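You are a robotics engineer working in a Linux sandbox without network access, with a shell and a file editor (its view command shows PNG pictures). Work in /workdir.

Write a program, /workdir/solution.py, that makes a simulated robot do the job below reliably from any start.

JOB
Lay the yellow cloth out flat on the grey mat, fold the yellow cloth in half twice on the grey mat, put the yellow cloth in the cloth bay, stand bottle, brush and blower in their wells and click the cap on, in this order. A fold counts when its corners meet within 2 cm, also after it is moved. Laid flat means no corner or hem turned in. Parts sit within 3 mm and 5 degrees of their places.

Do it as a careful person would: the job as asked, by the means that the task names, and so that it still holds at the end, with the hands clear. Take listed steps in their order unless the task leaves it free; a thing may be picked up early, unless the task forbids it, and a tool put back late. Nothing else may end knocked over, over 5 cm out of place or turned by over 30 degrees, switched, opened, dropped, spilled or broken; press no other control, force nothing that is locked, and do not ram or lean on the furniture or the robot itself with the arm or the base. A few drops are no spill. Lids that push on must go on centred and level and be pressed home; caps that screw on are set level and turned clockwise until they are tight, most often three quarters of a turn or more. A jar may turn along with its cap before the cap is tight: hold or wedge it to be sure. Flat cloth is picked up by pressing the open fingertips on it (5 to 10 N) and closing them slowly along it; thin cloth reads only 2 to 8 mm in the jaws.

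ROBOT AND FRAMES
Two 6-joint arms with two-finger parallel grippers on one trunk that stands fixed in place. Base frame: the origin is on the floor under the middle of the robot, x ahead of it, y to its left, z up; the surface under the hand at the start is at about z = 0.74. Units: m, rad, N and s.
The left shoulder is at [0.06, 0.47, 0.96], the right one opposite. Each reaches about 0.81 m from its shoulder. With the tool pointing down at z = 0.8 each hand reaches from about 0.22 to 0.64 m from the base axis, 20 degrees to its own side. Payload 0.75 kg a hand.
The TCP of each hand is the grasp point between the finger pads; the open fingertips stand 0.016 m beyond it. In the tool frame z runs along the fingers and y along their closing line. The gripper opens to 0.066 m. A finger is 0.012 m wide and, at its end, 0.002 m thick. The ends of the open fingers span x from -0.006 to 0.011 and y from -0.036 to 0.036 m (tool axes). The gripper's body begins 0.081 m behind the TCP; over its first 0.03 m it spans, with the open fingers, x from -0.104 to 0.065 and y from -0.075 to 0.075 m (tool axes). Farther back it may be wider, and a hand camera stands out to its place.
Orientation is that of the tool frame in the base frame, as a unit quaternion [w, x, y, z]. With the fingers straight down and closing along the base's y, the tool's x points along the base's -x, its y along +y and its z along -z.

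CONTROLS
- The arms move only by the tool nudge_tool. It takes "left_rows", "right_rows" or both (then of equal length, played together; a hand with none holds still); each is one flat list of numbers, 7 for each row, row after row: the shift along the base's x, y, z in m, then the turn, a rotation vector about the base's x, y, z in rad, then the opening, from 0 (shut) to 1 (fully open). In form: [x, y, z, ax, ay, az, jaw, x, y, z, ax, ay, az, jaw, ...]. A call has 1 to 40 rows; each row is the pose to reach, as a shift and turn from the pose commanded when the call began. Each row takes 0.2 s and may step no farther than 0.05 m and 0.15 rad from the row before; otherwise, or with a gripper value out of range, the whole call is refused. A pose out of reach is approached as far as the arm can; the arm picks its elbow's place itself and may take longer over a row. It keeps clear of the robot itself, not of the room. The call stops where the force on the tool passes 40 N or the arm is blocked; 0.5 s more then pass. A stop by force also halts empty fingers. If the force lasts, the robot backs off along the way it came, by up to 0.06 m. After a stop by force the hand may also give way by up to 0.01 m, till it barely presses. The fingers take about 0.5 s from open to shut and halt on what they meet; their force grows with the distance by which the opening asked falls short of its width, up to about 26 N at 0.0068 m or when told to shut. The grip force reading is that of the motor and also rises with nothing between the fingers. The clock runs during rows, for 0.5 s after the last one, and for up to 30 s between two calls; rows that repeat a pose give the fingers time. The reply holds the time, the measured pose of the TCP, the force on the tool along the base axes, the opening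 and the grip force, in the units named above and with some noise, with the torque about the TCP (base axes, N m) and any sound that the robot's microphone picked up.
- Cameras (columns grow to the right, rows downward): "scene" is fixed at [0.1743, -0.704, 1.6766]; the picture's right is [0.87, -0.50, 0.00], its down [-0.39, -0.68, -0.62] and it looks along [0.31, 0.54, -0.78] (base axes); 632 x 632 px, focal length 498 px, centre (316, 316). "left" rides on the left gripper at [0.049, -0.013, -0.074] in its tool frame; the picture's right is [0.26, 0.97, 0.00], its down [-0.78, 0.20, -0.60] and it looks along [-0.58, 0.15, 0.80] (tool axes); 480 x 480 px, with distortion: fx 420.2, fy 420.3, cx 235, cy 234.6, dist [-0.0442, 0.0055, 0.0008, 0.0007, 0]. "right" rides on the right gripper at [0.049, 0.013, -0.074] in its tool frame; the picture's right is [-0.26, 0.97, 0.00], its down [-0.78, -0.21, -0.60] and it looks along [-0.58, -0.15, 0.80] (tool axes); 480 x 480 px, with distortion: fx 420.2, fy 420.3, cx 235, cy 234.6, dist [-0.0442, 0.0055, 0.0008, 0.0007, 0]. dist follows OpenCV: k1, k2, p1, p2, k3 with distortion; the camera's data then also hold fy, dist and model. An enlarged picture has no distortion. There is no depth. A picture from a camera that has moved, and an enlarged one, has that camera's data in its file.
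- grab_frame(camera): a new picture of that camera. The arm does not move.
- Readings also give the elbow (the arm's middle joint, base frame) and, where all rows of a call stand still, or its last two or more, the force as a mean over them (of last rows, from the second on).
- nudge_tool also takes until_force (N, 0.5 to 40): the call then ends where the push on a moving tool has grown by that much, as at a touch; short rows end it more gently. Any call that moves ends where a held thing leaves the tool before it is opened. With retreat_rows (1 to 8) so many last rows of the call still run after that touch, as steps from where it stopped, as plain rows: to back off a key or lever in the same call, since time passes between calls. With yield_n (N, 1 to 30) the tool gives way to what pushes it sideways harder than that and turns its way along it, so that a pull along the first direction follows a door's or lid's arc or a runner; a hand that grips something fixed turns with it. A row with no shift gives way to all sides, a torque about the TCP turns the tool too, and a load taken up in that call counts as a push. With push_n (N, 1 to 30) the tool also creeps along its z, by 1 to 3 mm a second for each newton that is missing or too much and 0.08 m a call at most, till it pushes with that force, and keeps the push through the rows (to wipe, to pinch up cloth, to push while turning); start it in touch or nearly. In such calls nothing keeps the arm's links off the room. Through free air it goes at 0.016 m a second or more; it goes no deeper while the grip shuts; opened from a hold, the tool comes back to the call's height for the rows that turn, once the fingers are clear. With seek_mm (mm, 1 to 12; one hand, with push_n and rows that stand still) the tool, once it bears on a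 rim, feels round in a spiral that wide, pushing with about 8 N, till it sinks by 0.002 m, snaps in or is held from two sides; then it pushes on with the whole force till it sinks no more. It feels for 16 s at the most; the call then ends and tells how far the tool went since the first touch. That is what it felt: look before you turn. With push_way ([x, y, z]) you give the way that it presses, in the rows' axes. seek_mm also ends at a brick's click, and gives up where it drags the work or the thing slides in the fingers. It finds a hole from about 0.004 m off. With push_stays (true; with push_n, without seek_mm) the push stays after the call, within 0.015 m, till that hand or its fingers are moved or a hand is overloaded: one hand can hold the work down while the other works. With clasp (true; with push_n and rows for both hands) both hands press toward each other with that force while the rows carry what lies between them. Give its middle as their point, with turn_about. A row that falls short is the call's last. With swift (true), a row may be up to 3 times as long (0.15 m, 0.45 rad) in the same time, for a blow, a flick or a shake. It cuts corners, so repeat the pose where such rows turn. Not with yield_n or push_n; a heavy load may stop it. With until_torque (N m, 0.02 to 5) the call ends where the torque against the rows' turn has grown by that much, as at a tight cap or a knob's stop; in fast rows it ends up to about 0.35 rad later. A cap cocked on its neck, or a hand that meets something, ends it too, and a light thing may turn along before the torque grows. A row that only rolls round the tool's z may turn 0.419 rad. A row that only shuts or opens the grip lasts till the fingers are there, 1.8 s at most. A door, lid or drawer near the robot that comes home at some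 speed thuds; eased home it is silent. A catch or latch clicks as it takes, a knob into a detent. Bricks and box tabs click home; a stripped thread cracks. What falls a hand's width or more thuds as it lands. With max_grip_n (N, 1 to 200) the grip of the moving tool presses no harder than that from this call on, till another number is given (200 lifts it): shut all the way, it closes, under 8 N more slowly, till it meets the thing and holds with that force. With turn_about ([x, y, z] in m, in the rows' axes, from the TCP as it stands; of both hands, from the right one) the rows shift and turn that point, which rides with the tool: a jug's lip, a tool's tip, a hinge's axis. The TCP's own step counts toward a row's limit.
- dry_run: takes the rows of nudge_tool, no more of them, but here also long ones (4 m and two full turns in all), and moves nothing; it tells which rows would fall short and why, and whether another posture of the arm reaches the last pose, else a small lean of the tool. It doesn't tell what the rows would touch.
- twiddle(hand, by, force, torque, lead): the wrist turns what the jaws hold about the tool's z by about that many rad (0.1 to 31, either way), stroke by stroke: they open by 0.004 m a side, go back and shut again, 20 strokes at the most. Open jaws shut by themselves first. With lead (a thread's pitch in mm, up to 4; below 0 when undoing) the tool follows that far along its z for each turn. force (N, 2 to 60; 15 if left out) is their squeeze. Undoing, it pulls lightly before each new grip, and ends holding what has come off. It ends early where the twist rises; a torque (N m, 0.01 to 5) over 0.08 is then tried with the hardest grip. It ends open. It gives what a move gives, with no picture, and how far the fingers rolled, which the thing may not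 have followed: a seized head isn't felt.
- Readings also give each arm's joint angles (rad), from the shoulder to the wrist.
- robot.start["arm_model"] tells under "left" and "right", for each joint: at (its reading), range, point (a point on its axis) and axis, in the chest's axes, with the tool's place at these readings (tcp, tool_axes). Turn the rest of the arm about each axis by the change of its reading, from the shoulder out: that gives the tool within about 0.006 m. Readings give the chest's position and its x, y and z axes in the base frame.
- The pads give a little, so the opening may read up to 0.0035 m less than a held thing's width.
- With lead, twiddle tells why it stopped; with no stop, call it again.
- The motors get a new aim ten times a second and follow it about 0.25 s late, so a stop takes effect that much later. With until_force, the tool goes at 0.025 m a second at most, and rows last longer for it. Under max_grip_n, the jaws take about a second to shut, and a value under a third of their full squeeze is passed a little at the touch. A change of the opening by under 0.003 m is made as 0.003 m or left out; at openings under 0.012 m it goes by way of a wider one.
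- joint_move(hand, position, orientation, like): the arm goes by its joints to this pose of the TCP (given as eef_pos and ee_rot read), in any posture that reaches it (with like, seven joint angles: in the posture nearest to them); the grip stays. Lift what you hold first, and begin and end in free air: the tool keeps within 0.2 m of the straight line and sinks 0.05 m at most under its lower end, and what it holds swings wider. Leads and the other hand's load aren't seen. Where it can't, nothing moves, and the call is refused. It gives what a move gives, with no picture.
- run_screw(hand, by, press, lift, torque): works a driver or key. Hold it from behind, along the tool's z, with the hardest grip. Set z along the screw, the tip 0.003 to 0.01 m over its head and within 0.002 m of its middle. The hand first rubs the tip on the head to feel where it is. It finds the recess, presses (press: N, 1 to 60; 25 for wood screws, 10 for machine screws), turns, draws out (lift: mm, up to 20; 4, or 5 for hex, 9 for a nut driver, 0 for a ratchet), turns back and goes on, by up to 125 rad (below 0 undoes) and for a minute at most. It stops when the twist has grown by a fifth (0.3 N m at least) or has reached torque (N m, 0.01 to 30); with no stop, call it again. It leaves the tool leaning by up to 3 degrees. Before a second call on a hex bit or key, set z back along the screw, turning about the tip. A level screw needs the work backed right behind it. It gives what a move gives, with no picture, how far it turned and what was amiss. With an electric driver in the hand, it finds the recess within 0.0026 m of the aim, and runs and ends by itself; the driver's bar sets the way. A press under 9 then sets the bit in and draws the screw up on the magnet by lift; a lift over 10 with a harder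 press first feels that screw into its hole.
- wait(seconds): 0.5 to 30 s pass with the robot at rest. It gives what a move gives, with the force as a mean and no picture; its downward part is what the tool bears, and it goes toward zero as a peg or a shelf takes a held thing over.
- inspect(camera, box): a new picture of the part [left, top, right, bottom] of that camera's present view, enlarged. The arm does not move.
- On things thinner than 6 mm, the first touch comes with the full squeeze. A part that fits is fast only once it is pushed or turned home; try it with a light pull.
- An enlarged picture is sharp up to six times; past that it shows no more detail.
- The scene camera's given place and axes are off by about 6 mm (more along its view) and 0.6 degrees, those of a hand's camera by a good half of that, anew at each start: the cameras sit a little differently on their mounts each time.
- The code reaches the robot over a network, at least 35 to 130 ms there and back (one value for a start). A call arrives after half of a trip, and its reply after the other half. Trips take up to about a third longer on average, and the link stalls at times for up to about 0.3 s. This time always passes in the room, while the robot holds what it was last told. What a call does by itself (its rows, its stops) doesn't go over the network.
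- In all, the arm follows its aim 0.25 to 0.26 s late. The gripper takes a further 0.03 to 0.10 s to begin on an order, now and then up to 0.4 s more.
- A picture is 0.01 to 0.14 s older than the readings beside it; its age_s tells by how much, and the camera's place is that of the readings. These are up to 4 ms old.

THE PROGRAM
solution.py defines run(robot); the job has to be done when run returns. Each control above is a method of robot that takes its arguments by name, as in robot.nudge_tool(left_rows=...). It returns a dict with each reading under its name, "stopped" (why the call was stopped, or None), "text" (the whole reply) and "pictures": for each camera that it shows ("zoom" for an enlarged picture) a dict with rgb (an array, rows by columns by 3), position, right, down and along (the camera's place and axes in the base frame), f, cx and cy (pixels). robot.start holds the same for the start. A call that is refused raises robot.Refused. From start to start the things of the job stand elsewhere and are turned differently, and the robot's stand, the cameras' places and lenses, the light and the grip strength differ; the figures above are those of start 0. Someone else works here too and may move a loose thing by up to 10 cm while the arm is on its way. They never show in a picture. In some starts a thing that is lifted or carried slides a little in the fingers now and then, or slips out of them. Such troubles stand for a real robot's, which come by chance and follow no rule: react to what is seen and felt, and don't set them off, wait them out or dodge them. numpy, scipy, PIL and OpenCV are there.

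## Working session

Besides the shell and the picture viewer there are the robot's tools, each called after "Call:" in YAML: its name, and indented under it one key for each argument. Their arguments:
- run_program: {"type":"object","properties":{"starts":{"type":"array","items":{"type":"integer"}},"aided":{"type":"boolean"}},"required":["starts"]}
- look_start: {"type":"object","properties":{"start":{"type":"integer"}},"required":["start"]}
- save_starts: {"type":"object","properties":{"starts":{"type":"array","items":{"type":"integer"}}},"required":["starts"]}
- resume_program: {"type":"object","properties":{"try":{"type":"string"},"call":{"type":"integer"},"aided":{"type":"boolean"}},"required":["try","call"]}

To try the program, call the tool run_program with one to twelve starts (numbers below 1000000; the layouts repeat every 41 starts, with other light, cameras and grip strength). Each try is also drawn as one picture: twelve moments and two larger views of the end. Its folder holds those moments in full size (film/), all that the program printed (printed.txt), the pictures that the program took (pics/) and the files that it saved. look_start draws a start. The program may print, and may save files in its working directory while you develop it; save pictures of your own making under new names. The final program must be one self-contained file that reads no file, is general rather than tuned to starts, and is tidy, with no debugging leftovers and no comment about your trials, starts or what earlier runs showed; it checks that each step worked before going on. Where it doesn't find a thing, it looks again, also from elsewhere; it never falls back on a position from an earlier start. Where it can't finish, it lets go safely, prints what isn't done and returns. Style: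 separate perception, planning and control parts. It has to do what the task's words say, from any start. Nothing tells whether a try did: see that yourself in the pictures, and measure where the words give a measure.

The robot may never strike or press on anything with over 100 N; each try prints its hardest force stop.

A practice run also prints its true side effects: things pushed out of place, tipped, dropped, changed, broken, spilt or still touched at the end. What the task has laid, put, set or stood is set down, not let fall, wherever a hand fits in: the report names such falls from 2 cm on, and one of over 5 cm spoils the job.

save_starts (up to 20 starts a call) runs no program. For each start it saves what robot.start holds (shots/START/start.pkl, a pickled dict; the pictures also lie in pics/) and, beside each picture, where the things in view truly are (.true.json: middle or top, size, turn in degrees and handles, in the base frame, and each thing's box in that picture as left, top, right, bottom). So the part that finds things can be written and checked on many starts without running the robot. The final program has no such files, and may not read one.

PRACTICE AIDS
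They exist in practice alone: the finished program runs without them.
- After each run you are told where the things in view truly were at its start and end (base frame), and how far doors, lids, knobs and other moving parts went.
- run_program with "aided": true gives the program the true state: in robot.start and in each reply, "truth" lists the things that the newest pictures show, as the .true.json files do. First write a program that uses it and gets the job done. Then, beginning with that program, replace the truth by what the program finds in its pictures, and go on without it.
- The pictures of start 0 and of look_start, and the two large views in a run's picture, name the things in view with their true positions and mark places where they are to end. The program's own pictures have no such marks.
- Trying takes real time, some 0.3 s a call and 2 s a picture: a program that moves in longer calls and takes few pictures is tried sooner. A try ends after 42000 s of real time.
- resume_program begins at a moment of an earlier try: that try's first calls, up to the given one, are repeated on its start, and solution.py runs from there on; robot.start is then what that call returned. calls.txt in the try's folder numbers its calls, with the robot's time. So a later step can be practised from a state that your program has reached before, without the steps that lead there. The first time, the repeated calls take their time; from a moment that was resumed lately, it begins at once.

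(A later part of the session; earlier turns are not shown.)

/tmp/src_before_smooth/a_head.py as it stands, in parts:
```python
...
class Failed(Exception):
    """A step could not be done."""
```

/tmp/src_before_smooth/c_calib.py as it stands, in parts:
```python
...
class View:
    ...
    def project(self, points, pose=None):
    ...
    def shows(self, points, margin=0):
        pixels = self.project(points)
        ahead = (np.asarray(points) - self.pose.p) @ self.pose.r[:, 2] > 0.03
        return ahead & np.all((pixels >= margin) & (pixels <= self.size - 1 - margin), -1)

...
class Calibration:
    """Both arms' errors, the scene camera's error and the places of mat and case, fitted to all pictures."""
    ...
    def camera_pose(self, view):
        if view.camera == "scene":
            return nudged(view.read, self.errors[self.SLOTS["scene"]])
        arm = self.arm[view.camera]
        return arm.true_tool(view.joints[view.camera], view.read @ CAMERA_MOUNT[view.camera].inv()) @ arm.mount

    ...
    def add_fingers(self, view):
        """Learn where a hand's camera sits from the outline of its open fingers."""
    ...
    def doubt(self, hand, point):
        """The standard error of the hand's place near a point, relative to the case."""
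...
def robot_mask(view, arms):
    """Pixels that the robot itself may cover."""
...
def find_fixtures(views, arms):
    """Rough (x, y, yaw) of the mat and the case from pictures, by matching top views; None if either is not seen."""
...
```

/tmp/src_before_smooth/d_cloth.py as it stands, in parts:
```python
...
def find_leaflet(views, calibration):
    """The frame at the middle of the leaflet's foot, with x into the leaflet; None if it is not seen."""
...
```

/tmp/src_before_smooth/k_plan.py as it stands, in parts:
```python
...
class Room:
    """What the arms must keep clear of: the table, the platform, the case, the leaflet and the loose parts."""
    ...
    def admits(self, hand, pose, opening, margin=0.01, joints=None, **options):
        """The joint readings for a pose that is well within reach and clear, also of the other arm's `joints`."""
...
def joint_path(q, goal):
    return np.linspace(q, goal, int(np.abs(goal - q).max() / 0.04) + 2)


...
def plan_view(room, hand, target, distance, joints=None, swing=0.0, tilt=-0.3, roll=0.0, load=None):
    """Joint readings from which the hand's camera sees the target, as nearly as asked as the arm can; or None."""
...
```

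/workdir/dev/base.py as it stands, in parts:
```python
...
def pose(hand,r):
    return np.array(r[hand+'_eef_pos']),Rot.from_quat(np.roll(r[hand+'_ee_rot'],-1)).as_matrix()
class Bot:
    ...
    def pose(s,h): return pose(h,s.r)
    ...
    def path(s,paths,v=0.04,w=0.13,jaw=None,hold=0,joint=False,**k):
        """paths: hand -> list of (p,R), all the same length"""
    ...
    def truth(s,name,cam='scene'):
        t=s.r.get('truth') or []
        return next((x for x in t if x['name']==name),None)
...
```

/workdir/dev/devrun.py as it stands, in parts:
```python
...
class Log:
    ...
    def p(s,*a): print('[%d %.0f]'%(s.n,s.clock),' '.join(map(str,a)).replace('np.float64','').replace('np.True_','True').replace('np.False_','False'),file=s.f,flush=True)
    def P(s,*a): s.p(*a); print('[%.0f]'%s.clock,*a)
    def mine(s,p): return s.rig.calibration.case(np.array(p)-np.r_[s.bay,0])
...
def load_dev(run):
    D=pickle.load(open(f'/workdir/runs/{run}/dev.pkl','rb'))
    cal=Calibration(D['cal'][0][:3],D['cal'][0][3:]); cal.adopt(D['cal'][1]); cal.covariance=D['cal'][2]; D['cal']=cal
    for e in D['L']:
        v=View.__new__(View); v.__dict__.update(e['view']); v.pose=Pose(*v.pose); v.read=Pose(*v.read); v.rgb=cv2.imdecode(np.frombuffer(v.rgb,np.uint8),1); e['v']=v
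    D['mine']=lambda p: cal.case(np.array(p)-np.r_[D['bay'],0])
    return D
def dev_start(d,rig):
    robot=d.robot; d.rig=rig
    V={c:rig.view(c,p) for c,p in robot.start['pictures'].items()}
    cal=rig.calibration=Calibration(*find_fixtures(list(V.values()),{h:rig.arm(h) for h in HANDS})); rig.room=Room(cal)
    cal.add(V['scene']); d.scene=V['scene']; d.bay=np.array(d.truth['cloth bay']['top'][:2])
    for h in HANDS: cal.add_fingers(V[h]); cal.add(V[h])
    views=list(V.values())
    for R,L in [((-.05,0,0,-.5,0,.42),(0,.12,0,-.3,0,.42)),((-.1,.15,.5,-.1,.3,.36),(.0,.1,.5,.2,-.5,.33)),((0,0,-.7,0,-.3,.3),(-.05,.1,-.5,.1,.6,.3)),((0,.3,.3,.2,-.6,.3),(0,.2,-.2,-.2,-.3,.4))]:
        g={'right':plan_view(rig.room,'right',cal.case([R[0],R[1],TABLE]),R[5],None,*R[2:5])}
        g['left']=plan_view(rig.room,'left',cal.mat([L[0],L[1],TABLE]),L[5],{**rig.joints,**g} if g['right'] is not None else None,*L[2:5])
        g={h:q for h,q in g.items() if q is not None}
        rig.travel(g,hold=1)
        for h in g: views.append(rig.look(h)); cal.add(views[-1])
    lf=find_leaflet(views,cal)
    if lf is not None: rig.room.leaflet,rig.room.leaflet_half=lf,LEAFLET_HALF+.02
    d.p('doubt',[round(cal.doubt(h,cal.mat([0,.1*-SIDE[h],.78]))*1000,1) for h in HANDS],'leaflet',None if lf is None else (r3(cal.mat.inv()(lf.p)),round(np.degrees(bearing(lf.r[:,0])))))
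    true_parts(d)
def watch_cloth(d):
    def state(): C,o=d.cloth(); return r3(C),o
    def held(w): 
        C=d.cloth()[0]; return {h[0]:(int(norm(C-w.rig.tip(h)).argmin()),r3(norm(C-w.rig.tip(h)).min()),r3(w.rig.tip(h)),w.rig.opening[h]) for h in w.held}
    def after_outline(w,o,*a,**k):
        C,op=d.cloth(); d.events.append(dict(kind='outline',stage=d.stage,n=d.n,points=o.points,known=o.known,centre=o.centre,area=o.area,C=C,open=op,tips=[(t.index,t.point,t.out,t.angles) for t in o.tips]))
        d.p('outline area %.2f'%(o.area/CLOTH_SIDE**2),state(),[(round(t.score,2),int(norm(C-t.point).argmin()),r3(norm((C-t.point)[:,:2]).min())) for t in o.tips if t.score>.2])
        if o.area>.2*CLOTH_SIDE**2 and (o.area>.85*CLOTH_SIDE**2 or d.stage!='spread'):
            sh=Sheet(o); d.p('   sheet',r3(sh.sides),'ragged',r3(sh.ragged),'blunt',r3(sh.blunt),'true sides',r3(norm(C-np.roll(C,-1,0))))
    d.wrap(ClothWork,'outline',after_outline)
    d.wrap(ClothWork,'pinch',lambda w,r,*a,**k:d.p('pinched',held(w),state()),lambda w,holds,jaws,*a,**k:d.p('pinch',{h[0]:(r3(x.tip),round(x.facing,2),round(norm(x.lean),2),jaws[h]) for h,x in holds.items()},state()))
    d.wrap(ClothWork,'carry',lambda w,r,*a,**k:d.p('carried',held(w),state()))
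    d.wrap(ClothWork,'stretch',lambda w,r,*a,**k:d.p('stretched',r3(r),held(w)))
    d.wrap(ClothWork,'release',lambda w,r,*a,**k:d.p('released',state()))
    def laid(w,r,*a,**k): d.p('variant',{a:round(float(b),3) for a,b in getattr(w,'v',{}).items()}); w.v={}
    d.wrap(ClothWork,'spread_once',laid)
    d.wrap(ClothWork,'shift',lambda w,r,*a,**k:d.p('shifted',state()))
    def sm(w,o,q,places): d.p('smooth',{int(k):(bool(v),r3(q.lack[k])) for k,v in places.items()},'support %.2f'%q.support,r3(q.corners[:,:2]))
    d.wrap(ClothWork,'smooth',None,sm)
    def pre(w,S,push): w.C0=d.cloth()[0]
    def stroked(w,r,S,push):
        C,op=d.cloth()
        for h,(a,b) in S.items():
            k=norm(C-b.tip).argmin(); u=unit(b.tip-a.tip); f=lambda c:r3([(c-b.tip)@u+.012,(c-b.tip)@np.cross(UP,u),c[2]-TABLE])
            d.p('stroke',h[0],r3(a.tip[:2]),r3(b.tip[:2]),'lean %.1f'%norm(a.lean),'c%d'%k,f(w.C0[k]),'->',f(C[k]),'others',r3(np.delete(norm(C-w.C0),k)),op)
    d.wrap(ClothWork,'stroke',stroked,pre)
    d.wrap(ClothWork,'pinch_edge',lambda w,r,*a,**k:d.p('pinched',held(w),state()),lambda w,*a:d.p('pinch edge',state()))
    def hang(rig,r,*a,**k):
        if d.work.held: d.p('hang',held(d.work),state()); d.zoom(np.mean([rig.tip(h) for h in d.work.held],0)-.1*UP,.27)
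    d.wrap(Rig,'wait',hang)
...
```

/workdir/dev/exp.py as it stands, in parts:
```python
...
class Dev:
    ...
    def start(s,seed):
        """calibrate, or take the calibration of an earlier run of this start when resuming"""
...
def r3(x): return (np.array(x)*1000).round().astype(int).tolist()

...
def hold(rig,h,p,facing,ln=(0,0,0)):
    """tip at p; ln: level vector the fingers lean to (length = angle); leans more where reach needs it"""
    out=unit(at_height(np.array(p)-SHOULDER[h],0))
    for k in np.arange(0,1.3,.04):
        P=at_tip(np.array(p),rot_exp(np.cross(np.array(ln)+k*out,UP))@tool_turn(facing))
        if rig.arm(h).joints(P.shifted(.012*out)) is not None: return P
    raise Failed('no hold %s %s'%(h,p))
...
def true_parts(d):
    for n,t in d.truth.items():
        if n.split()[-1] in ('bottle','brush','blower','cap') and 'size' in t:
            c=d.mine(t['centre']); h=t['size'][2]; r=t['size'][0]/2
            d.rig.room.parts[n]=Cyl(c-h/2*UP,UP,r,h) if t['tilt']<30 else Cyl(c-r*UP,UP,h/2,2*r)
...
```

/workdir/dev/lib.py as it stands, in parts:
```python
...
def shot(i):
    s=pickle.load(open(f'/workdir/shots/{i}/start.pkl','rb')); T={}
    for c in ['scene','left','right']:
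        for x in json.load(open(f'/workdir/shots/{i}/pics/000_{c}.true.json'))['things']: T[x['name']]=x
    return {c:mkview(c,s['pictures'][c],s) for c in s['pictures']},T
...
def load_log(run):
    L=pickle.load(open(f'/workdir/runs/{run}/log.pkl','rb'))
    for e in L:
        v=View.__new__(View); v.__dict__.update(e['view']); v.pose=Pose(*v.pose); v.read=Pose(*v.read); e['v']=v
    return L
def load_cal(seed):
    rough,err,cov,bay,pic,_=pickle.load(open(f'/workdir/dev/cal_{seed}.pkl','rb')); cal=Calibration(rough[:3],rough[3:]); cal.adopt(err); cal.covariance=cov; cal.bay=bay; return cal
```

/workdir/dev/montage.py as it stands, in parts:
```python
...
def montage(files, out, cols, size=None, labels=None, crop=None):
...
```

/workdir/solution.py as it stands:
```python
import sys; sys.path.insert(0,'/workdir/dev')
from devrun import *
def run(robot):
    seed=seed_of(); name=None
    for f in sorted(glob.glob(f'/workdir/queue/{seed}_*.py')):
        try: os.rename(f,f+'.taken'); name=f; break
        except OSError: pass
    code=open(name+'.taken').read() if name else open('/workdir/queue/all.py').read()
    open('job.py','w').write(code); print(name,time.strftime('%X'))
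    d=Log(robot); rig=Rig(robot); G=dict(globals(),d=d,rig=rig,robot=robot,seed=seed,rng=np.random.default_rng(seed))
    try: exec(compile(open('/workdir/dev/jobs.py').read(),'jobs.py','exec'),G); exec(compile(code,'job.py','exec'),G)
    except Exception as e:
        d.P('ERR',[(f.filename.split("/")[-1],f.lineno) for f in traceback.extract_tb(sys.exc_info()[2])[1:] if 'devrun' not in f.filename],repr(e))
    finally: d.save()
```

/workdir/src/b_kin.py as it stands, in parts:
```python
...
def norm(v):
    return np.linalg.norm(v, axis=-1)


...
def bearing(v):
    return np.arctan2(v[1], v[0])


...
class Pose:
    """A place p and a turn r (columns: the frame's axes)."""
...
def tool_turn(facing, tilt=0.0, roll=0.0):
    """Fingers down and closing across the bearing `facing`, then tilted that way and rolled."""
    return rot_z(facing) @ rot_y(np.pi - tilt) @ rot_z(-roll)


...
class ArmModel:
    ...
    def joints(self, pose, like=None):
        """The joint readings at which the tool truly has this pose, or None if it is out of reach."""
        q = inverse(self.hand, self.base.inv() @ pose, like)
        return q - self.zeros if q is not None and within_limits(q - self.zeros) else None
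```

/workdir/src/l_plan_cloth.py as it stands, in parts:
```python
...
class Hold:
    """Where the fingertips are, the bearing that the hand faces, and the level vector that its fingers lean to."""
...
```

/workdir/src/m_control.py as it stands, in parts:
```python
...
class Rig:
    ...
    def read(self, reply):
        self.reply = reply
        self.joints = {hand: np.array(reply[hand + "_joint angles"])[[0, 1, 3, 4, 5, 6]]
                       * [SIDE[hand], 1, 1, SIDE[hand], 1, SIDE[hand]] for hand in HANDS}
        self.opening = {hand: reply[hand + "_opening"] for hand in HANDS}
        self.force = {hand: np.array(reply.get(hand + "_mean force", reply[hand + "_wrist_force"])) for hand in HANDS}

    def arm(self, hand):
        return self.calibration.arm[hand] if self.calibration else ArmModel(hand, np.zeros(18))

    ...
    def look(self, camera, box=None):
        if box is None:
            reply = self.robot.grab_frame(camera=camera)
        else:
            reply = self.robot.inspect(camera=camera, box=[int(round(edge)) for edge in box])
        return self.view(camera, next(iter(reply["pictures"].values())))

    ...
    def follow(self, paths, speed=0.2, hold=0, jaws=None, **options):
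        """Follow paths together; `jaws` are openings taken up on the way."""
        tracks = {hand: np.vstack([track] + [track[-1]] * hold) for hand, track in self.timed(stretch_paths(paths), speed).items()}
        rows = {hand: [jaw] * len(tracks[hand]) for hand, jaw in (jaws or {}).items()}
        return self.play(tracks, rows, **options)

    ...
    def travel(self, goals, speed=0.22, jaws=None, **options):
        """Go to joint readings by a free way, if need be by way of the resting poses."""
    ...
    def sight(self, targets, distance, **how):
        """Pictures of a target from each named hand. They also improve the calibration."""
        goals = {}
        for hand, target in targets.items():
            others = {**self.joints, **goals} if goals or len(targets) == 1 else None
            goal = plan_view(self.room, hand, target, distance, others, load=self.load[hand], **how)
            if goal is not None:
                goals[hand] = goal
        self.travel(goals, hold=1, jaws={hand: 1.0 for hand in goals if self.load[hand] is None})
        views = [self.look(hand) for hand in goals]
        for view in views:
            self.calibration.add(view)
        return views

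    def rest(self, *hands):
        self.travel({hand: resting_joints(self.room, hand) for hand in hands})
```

```bash
cd /workdir/dev; sed -n 160,174p exp.py; cat montage.py; python - <<'E'
from lib import *
N=['screen cleaner bottle','red vent brush','black dust blower','blue spray cap']
V,T=shot(0)
for n in N: print(T[n])
for i in range(41):
    V,T=shot(i); b=np.array(T['cloth bay']['top']) if 'cloth bay' in T else None
    print(i,*[ (np.round((np.array(T[n]['middle'])-b*[1,1,0]-[0,0,.74])*1000).astype(int).tolist(),int(T[n].get('turn',T[n].get('turn_deg',0)) or 0)) if n in T else None for n in N])
E
```

```text
    sh={h:np.zeros(3) if shift is None else shift[h] for h in G}
    rig.send({h:[(np.array([0,0,1e-4*(k%2)])+sh[h]*min(1,(k+1)/rows),np.zeros(3),max(0,jaw*(1-(k+1)/rows))) for k in range(rows+2)] for h in G}); d.p('shut',[(rig.opening[h],rig.reply[h+'_grasp_force'],r3(rig.tip(h)-G[h][0])) for h in G])
    if look: [d.look(h,'shut') for h in G]
class Cyl:
    def __init__(s,foot,axis,r,h): s.foot,s.axis,s.r,s.h=foot,axis,r,h
    def distance(s,P):
        t=(P-s.foot)@s.axis; rad=norm(P-s.foot-t[:,None]*s.axis); b=np.c_[rad-s.r,np.maximum(-t,t-s.h)]
        return norm(np.maximum(b,0))+np.minimum(b.max(1),0)
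def true_parts(d):
    for n,t in d.truth.items():
        if n.split()[-1] in ('bottle','brush','blower','cap') and 'size' in t:
            c=d.mine(t['centre']); h=t['size'][2]; r=t['size'][0]/2
            d.rig.room.parts[n]=Cyl(c-h/2*UP,UP,r,h) if t['tilt']<30 else Cyl(c-r*UP,UP,h/2,2*r)
LEANS=[np.zeros(3)]+[size*heading(a) for size in np.arange(.08,1.1,.08) for a in np.arange(12)*np.pi/6]
def leaning(f,ln): return rot_exp(np.cross(ln,UP))@tool_turn(f)
import sys
from PIL import Image, ImageDraw
def montage(files, out, cols, size=None, labels=None, crop=None):
    ims=[Image.open(f).convert('RGB') if isinstance(f,str) else Image.fromarray(f) for f in files]
    if crop: ims=[i.crop(crop) for i in ims]
    if size: ims=[i.resize((size,int(size*i.height/i.width)),Image.LANCZOS) for i in ims]
    w=max(i.width for i in ims);h=max(i.height for i in ims)
    rows=(len(ims)+cols-1)//cols
    M=Image.new('RGB',(cols*w,rows*h))
    for k,i in enumerate(ims):
        d=ImageDraw.Draw(i); t=str(labels[k]) if labels else (files[k].split('/')[-1] if isinstance(files[k],str) else str(k))
        d.rectangle((0,0,6*len(t)+4,12),fill=(0,0,0)); d.text((2,0),t,fill=(255,255,0))
        M.paste(i,((k%cols)*w,(k//cols)*h))
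    M.save(out)
if __name__=='__main__':
    montage(sys.argv[4:],sys.argv[1],int(sys.argv[2]),int(sys.argv[3]))
{'name': 'screen cleaner bottle', 'centre': [0.336, -0.267, 0.756], 'size': [0.032, 0.031, 0.102], 'yaw': 178.0, 'tilt': 90, 'foot_top_z': [0.734, 0.778]}
{'name': 'red vent brush', 'centre': [0.323, -0.398, 0.79], 'size': [0.024, 0.023, 0.084], 'yaw': -38.0, 'tilt': 0, 'foot_top_z': [0.748, 0.832], 'box': [137, -16, 160, -10]}
{'name': 'black dust blower', 'centre': [0.329, -0.565, 0.798], 'size': [0.04, 0.039, 0.1], 'yaw': -90.0, 'tilt': 0, 'foot_top_z': [0.748, 0.848], 'box': [-14, 2, 24, 60]}
{'name': 'blue spray cap', 'centre': [0.304, -0.499, 0.762], 'size': [0.024, 0.024, 0.028], 'yaw': 94.0, 'tilt': 0, 'foot_top_z': [0.748, 0.776], 'box': [27, -14, 62, -5]}Traceback (most recent call last):
  File "<stdin>", line 7, in <module>
KeyError: 'middle'
```

```bash
cd /workdir/dev; python - <<'E'
from lib import *
N=['screen cleaner bottle','red vent brush','black dust blower','blue spray cap']
for i in range(41):
    V,T=shot(i); b=np.array(T['cloth bay']['top'])
    print(i,np.round(b[:2]*1000).astype(int),*[ '%s%s'%(np.round((np.array(T[n]['centre'])-b*[1,1,0]-[0,0,.74])*1000).astype(int).tolist(),'L%d'%T[n]['yaw'] if T[n]['tilt']>20 else '') if n in T else None for n in N])
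E
```

```text
0 [ 473 -470] [-137, 203, 16]L178 [-150, 72, 50] [-144, -95, 58] [-169, -29, 22]
1 [ 473 -470] [-98, 208, 16]L179 [-164, 6, 50] [-136, -210, 18]L-179 [-152, -70, 22]
2 [ 473 -470] [-150, 127, 59] [-144, -28, 50] [-144, -95, 58] [-144, 30, 22]
3 [ 473 -420] [-155, 107, 59] [-169, -36, 50] [-144, -95, 58] [-144, 30, 22]
4 [ 473 -470] [-167, 94, 59] [-144, -28, 50] [-144, -95, 58] [-203, 23, 12]L-90
5 [ 473 -470] [-185, 195, 16]L1 [-163, -22, 50] [-144, -95, 58] [-58, 149, 12]L3
6 [ 473 -420] [-134, 202, 16]L177 [-168, -29, 50] [-138, -124, 58] [-144, 30, 22]
7 [ 473 -370] [-166, 81, 59] [-169, -20, 50] [-145, -116, 58] [-144, 30, 22]
8 [ 473 -470] [-168, 126, 59] [-51, -174, 10]L2 [-142, -108, 58] [-139, -9, 22]
9 [ 423 -420] [-115, 202, 16]L-3 [-158, -43, 50] [-145, -125, 58] [-144, 30, 22]
10 [ 423 -420] [-144, 95, 59] [-144, -28, 50] [-140, -127, 58] [-149, 45, 22]
11 [ 473 -470] [-162, 98, 59] [-144, -28, 50] [-144, -95, 58] None
12 [ 473 -470] [-144, 34, 59] [-144, -28, 50] [-144, -95, 58] [-201, 117, 12]L89
13 [ 473 -470] [-141, 120, 59] [-173, -45, 50] [-142, -116, 58] [-163, 7, 22]
14 [ 473 -470] [-140, 32, 59] [-144, -28, 50] [-172, -126, 58] [-208, -22, 12]L-93
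15 [ 473 -470] [-165, -115, 59] [-10, 173, 10]L164 [-146, -33, 58] [-108, -155, 12]L176
16 [ 423 -520] [-144, 95, 59] [-40, 140, 42] [-147, -64, 58] [-144, 30, 22]
17 [ 473 -520] [-173, 199, 16]L-180 [-152, 27, 50] [-158, -99, 58] [-151, 78, 22]
18 [ 473 -470] [-167, 41, 59] [-174, -16, 50] [-166, -115, 58] [-68, 146, 12]L-177
19 [ 473 -470] [-171, 123, 59] [-148, -48, 50] [-144, -95, 58] [-166, 24, 22]
20 [ 473 -470] [-90, 205, 16]L3 [-144, -28, 50] [-141, -108, 58] [-165, 115, 22]
21 [ 473 -470] [-172, 45, 59] [-70, -176, 10]L6 [-167, -86, 58] [-166, -19, 22]
22 [ 473 -520] [-150, 127, 59] [-136, -18, 50] [-166, 51, 58] [-94, 147, 12]L179
23 [ 473 -470] [-144, 95, 59] [-151, -51, 50] [-171, -109, 58] [-192, 41, 12]L93
24 [ 473 -420] [-173, -25, 59] [-127, -40, 50] [-147, -124, 58] [-134, 81, 22]
25 [ 473 -470] [-144, 95, 59] [-94, -181, 10]L169 [-144, -95, 58] [-144, 30, 22]
26 [ 423 -520] [-144, 95, 59] [-154, -76, 50] [-177, -200, 18]L7 [-144, 30, 22]
27 [ 423 -520] [-140, 194, 16]L179 [-131, 54, 50] [-144, -95, 58] [-57, 154, 12]L175
28 [ 423 -420] [-136, 125, 59] [-144, -28, 50] [-144, -95, 58] [-198, 47, 12]L81
29 [ 473 -520] [-117, 205, 16]L180 [-158, -5, 50] [-148, 70, 58] [-69, -156, 12]L-174
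30 [ 473 -470] [-77, 207, 16]L3 [-151, 2, 50] [-167, -84, 58] [-140, 159, 12]L6
31 [ 473 -520] [-165, 91, 59] [-140, -171, 10]L-29 [-159, -80, 58] [-149, -6, 22]
32 [ 423 -420] [-144, 95, 59] [-144, -28, 50] [-144, -95, 58] [-175, 47, 22]
33 [ 473 -470] [-145, 202, 16]L179 [-144, -28, 50] [-162, -97, 58] [-144, 30, 22]
34 [ 423 -420] [-156, 20, 59] [-144, -28, 50] [-144, -95, 58] [-69, -153, 12]L0
35 [ 473 -470] [-144, 95, 59] [-164, -128, 50] [-94, -199, 18]L-8 [-171, -86, 22]
36 [ 473 -470] [-150, 113, 59] [-144, -28, 50] [-163, -123, 58] [-144, 30, 22]
37 [ 423 -520] [-161, 77, 59] [-144, -28, 50] [-152, -100, 58] [-144, 30, 22]
38 [ 423 -420] [-141, 113, 59] [-136, -22, 50] [-144, -95, 58] [-144, 30, 22]
39 [ 423 -520] [-144, 95, 59] [-144, -28, 50] [-107, -192, 19]L4 [-144, 30, 22]
40 [ 423 -520] [-167, 198, 16]L-180 [-147, -7, 50] [-144, -95, 58] [-161, 43, 22]
```

```bash
cd /workdir/dev; python - <<'E'
from lib import *
I=[];Ns=[]
for run in ['005_start2','005_start3','005_start24']:
    L=load_log(run); T=L[0].get('truth')
    seed=int(run.split('start')[1]); _,T=shot(seed); cal=load_cal(seed)
    for n in ['screen cleaner bottle','red vent brush','black dust blower','blue spray cap']:
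        c=cal.case(np.array(T[n]['centre'])-np.r_[cal.bay,0]) if False else None
print(L[0].keys(), cal.bay, cal.case.p, bearing(cal.case.r[:,0]))
E
```

```text
Traceback (most recent call last):
  File "<stdin>", line 4, in <module>
  File "/workdir/dev/lib.py", line 18, in load_log
    v=View.__new__(View); v.__dict__.update(e['view']); v.pose=Pose(*v.pose); v.read=Pose(*v.read); e['v']=v
                                            ~^^^^^^^^
KeyError: 'view'
```

```bash
cd /workdir/dev; cat > /tmp/crops.py <<'E'
import sys; sys.path.insert(0,'/workdir/dev')
from devrun import *
N=['screen cleaner bottle','red vent brush','black dust blower','blue spray cap']
I=[];Ns=[]
for n in N:
  C=[]
  for run in sorted(glob.glob('/workdir/runs/029_*')):
    D=load_dev(os.path.basename(run)); best=[]
    for e in D['L'][:30]:
        t=e['truth'].get(n)
        if not t or 'size' not in t: continue
        c=D['mine'](t['centre']); v=e['v']
        if v.camera!='scene' and v.shows(c,60):
            px=v.project(c); m=robot_mask(v,D['cal'].arm)
            if not m[int(px[1]),int(px[0])]: best.append((norm(c-v.pose.p),v,c))
    if best:
        dist,v,c=min(best,key=lambda b:b[0]); px=v.project(c); h=.07*v.focal[0]/dist
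        M=np.array([[150/h,0,150-px[0]*150/h],[0,150/h,150-px[1]*150/h]]); C.append((cv2.warpAffine(v.rgb,M,(300,300),flags=cv2.INTER_CUBIC),run[-7:]+' %.2f'%dist))
  C=C[:7]+[C[0]]*(7-len(C))
  I+=[c[0] for c in C]; Ns+=[c[1] for c in C]
montage(I,'/tmp/a.png',7,None,Ns)
E
python /tmp/crops.py
```

```text
(no output)
```

View /tmp/a.png

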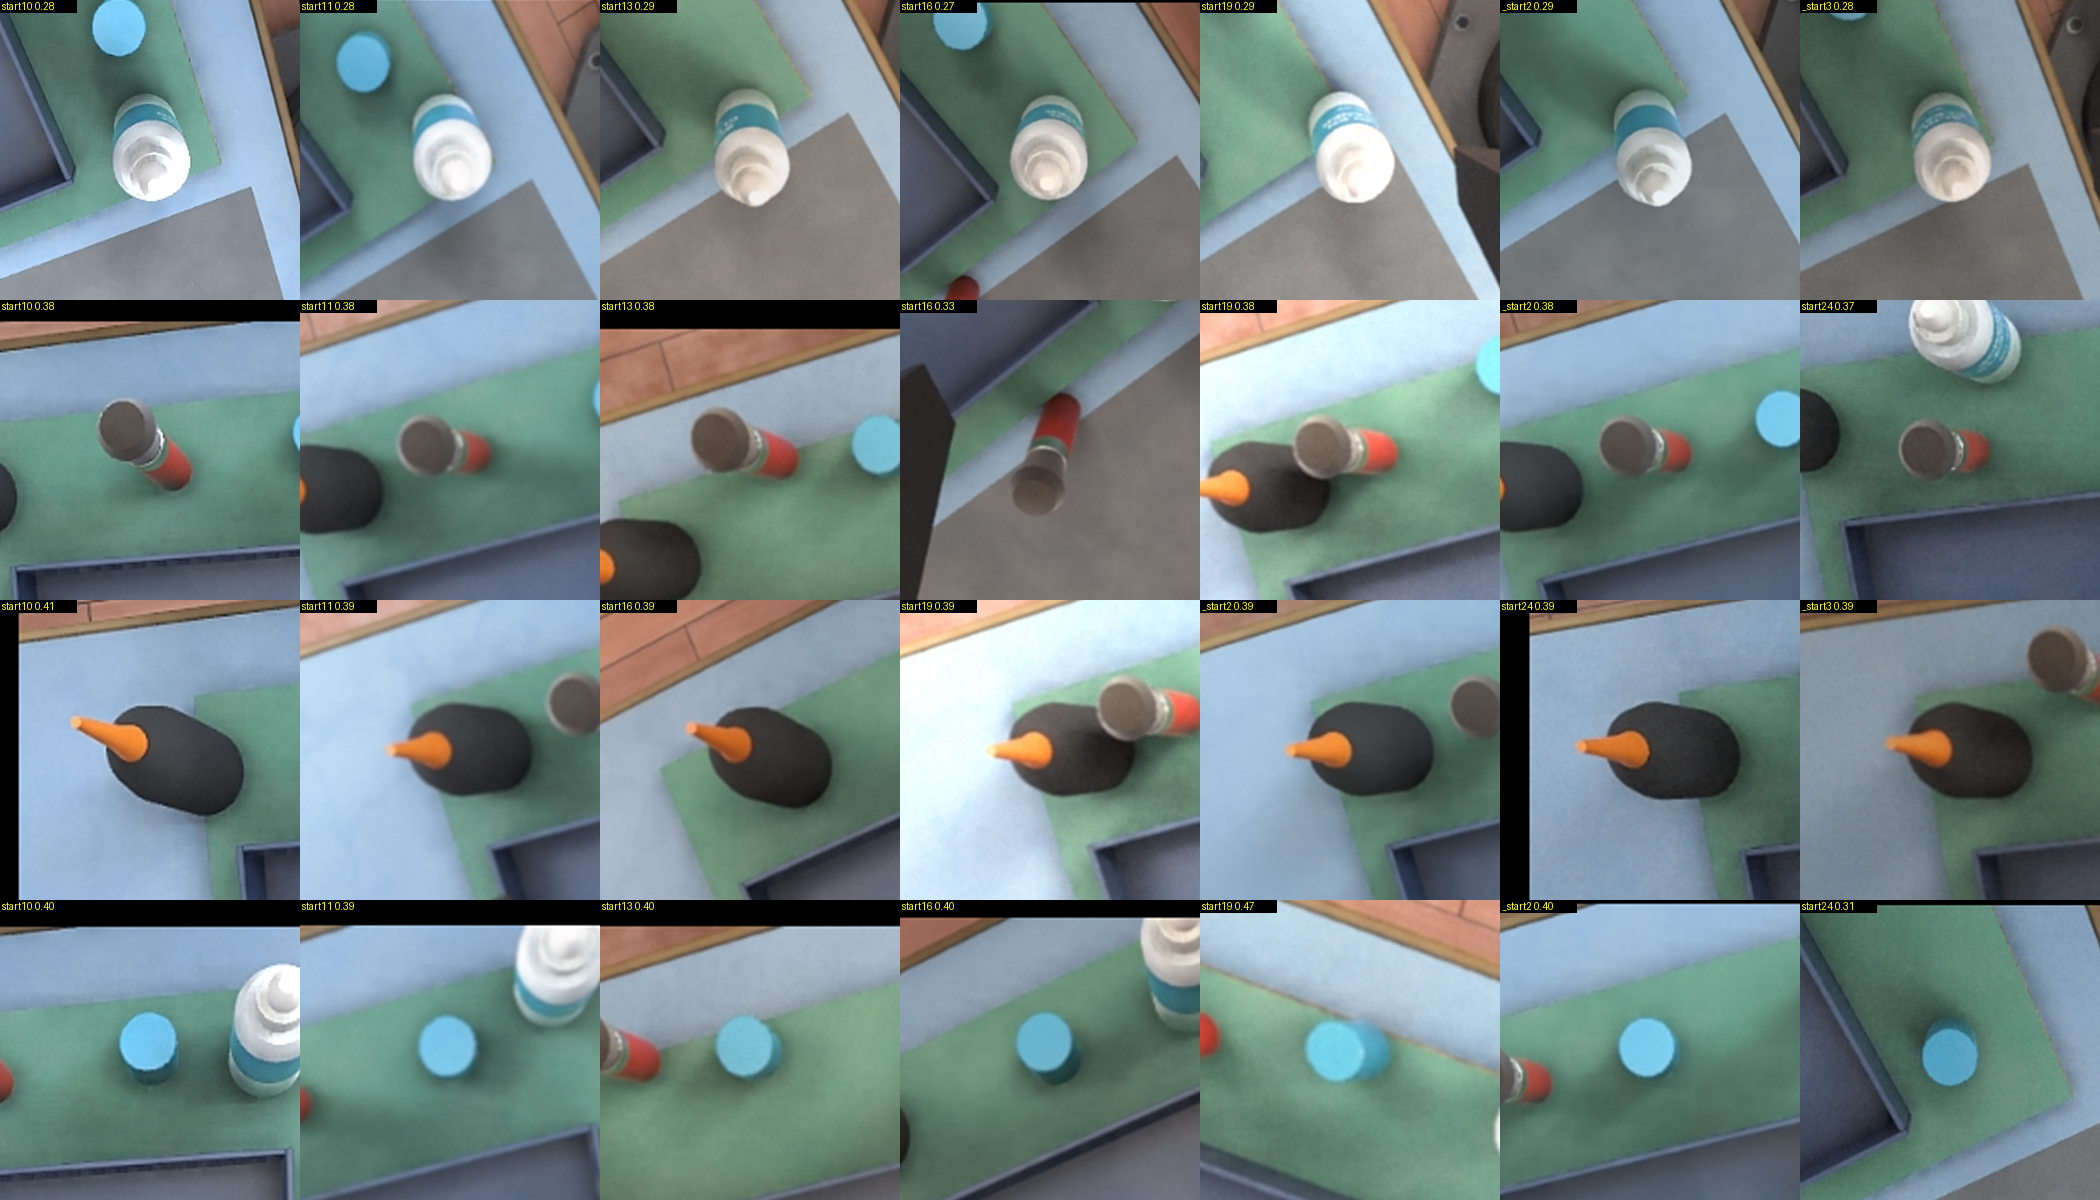

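```bash
cd /workdir; cat > src/p_survey.py <<'E'
# ======================================================================================================
# Control: the first look round
# ======================================================================================================
# Looks as (x, y of the target, distance, swing, tilt, roll): the right hand's in the case's frame, the left's in the mat's.
SURVEY = [{"right": (-0.09, -0.10, 0.42, 0.0, -0.5, 0.0), "left": (0.0, 0.12, 0.42, 0.0, -0.3, 0.0)},
          {"right": (-0.10, 0.13, 0.38, 0.5, -0.2, 0.3), "left": (0.0, 0.1, 0.33, 0.5, 0.2, -0.5)},
          {"right": (0.05, 0.0, 0.3, -0.7, 0.0, -0.3), "left": (-0.05, 0.1, 0.3, -0.5, 0.1, 0.6)},
          {"right": (0.0, 0.3, 0.3, 0.3, 0.2, -0.6), "left": (0.0, 0.2, 0.4, -0.2, -0.2, -0.3)}]


def survey(rig):
    """Find the mat, the case and the leaflet, and calibrate both arms. Gives the pictures taken."""
    views = [rig.view(camera, picture) for camera, picture in rig.robot.start["pictures"].items()]
    arms = {hand: rig.arm(hand) for hand in HANDS}
    places = find_fixtures(views, arms)
    for facing in (0.0, 0.6, -0.6):
        if places is None:
            rig.follow({hand: joint_path(rig.joints[hand], arms[hand].joints(Pose([0.36, -0.3 * SIDE[hand], 1.1], tool_turn(facing))))
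                        for hand in HANDS}, hold=1)
            views += [rig.look(camera) for camera in ("scene",) + HANDS]
            places = find_fixtures(views, arms)
    if places is None:
        raise Failed("the mat and the case are not to be seen")
    calibration = rig.calibration = Calibration(*places)
    room = rig.room = Room(calibration)
    for view in sorted(views, key=lambda view: view.camera != "scene"):
        if view.camera in HANDS:
            calibration.add_fingers(view)
        calibration.add(view)
    frames = {"right": "case", "left": "mat"}
    for looks in SURVEY:
        goals = {}
        for hand, (x, y, distance, *how) in looks.items():
            target = calibration.fixtures[frames[hand]]([x, y, TABLE])
            goal = plan_view(room, hand, target, distance, {**rig.joints, **goals} if goals else None, *how)
            goals.update({} if goal is None else {hand: goal})
        views += rig.look_from(goals)
    leaflet = find_leaflet(views, calibration)
    if leaflet is not None:
        room.leaflet, room.leaflet_half = leaflet, LEAFLET_HALF + 0.02
    for x, roll in ((0.33, 0.0), (0.5, 2.7)):  # the postures of the second fold
        holds = {hand: Hold([x, -0.07 - 0.13 * SIDE[hand], 0.93], -SIDE[hand] * roll, 0.75 * SIDE[hand] * LEFTWARD) for hand in HANDS}
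        goals = {hand: room.admits(hand, hold.pose, JAW_SPAN, 0.03) for hand, hold in holds.items()}
        views += rig.look_from({hand: goal for hand, goal in goals.items() if goal is not None})
    for view in views:
        view.pose = calibration.camera_pose(view)
    return views
E
python - <<'E'
s=open('/workdir/src/m_control.py').read()
old=s[s.index("        self.travel(goals, hold=1, jaws={hand: 1.0 for hand in goals if self.load"):s.index("    def rest(self")]
new='''        return self.look_from(goals)

    def look_from(self, goals):
        """Take the hands to these joint readings, and a picture from each."""
        self.travel(goals, hold=1, jaws={hand: 1.0 for hand in goals if self.load[hand] is None})
        views = [self.look(hand) for hand in goals]
        for view in views:
            self.calibration.add(view)
        return views

'''
s=s.replace(old,new).replace('"""Pictures of a target from each named hand. They also improve the calibration."""','"""Pictures of a target from each named hand."""').replace("and a picture from each.","and a picture from each, which also improves the calibration.")
open('/workdir/src/m_control.py','w').write(s)
s=open('/workdir/dev/devrun.py').read()
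a=s.index("def dev_start"); b=s.index("def watch_cloth")
s=s[:a]+'''def dev_start(d,rig):
    d.rig=rig; d.bay=np.array(d.truth['cloth bay']['top'][:2]); d.views=views=survey(rig); cal=rig.calibration
    d.scene=[v for v in views if v.camera=='scene'][0]; lf=rig.room.leaflet
    d.p('doubt',[round(cal.doubt(h,cal.mat([0,.1*-SIDE[h],.78]))*1000,1) for h in HANDS],len(views),len(cal.sightings),'leaflet',r3(cal.mat.inv()(lf.p)),round(np.degrees(bearing(lf.r[:,0]))))
    true_parts(d)
'''+s[b:]
open('/workdir/dev/devrun.py','w').write(s)
E
cp queue/all.py dev/job029.py
cat > queue/all.py <<'E'
dev_start(d,rig); d.stage='parts'
for n in ['screen cleaner bottle','red vent brush','black dust blower','blue spray cap']:
    if n not in d.truth: d.P('unseen',n); continue
    c=d.mine(d.truth[n]['centre']); d.stage=n
    rig.sight({'right':c},.19,tilt=-.5)
    rig.sight({'right':c},.2,tilt=.1,swing=.9*rng.choice([-1,1]))
rig.sight({'right':rig.calibration.case([.128,0,CASE_TOP])},.18,tilt=0.)
E
cd dev; cat /tmp/smoke.py | head -20; python mock.py 0,7,22,26 /workdir/solution.py 2>&1 | tail -20; cat /tmp/mock_start22/log.txt
```

```text
import sys; sys.path.insert(0,'/workdir/dev')
from devrun import *
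def run(robot):
    d=Log(robot); rig=Rig(robot); G=dict(globals(),d=d,rig=rig,robot=robot,seed=2)
    exec(compile(open('/workdir/dev/jobs.py').read(),'jobs.py','exec'),G)
    exec('''
begin(); m=cloth_place(rig.room); sq=lambda a,b,c=0:[m+[a,.156,0],m+[a,-.156,0],m+[b,-.156,0],m+[b+c,.156,0]]
robot.poly=sq(.156,-.12); w.middle=m; T=time.time()
def lap(n):
    global T; print(n,round(robot.t),'cpu %.1f'%(time.time()-T)); T=time.time()
o=w.outline(); q=Square(o,AHEAD); lap('look'); w.smooth(o,q,{48:1,32:0,0:1,16:0}); lap('smooth')
robot.poly=sq(.12,-.17); o=w.outline(); q=Square(o,AHEAD); w.shift(q,o); lap('shift')
robot.poly=sq(.156,-.156); o=w.outline(); q=Square(o,AHEAD); w.worn=[q.corners[0],q.corners[3]]; w.spread_once(o,q); lap('relay'); w.fold_first(Sheet(o)); lap('f1')
x=rig.calibration.mat.p[0]-.03
for r in (0,1):
    robot.poly=[[x+.156,-.01,0],[x-.156,-.01,0],[x-.156,-.165,0],[x+.156,-.165,0]]; w.v2['rotate']=r; o=w.outline(distance=.38); w.fold_second(Sheet(o)); lap('f2')
robot.poly=[[x+.1,.02,0],[x-.056,.02,0],[x-.056,-.13,0],[x+.1,-.13,0]]; st(); lap('st')
''',G)
== start 0
None 14:30:22
real 5
sim 54 calls 35
== start 7
None 14:30:27
real 4
sim 46 calls 31
== start 22
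None 14:30:31
real 5
sim 56 calls 35
== start 26
None 14:30:36
real 6
sim 54 calls 35
[17 23] doubt [inf, (6.9)] 14 3 leaflet [200, 115, 0] -21
```

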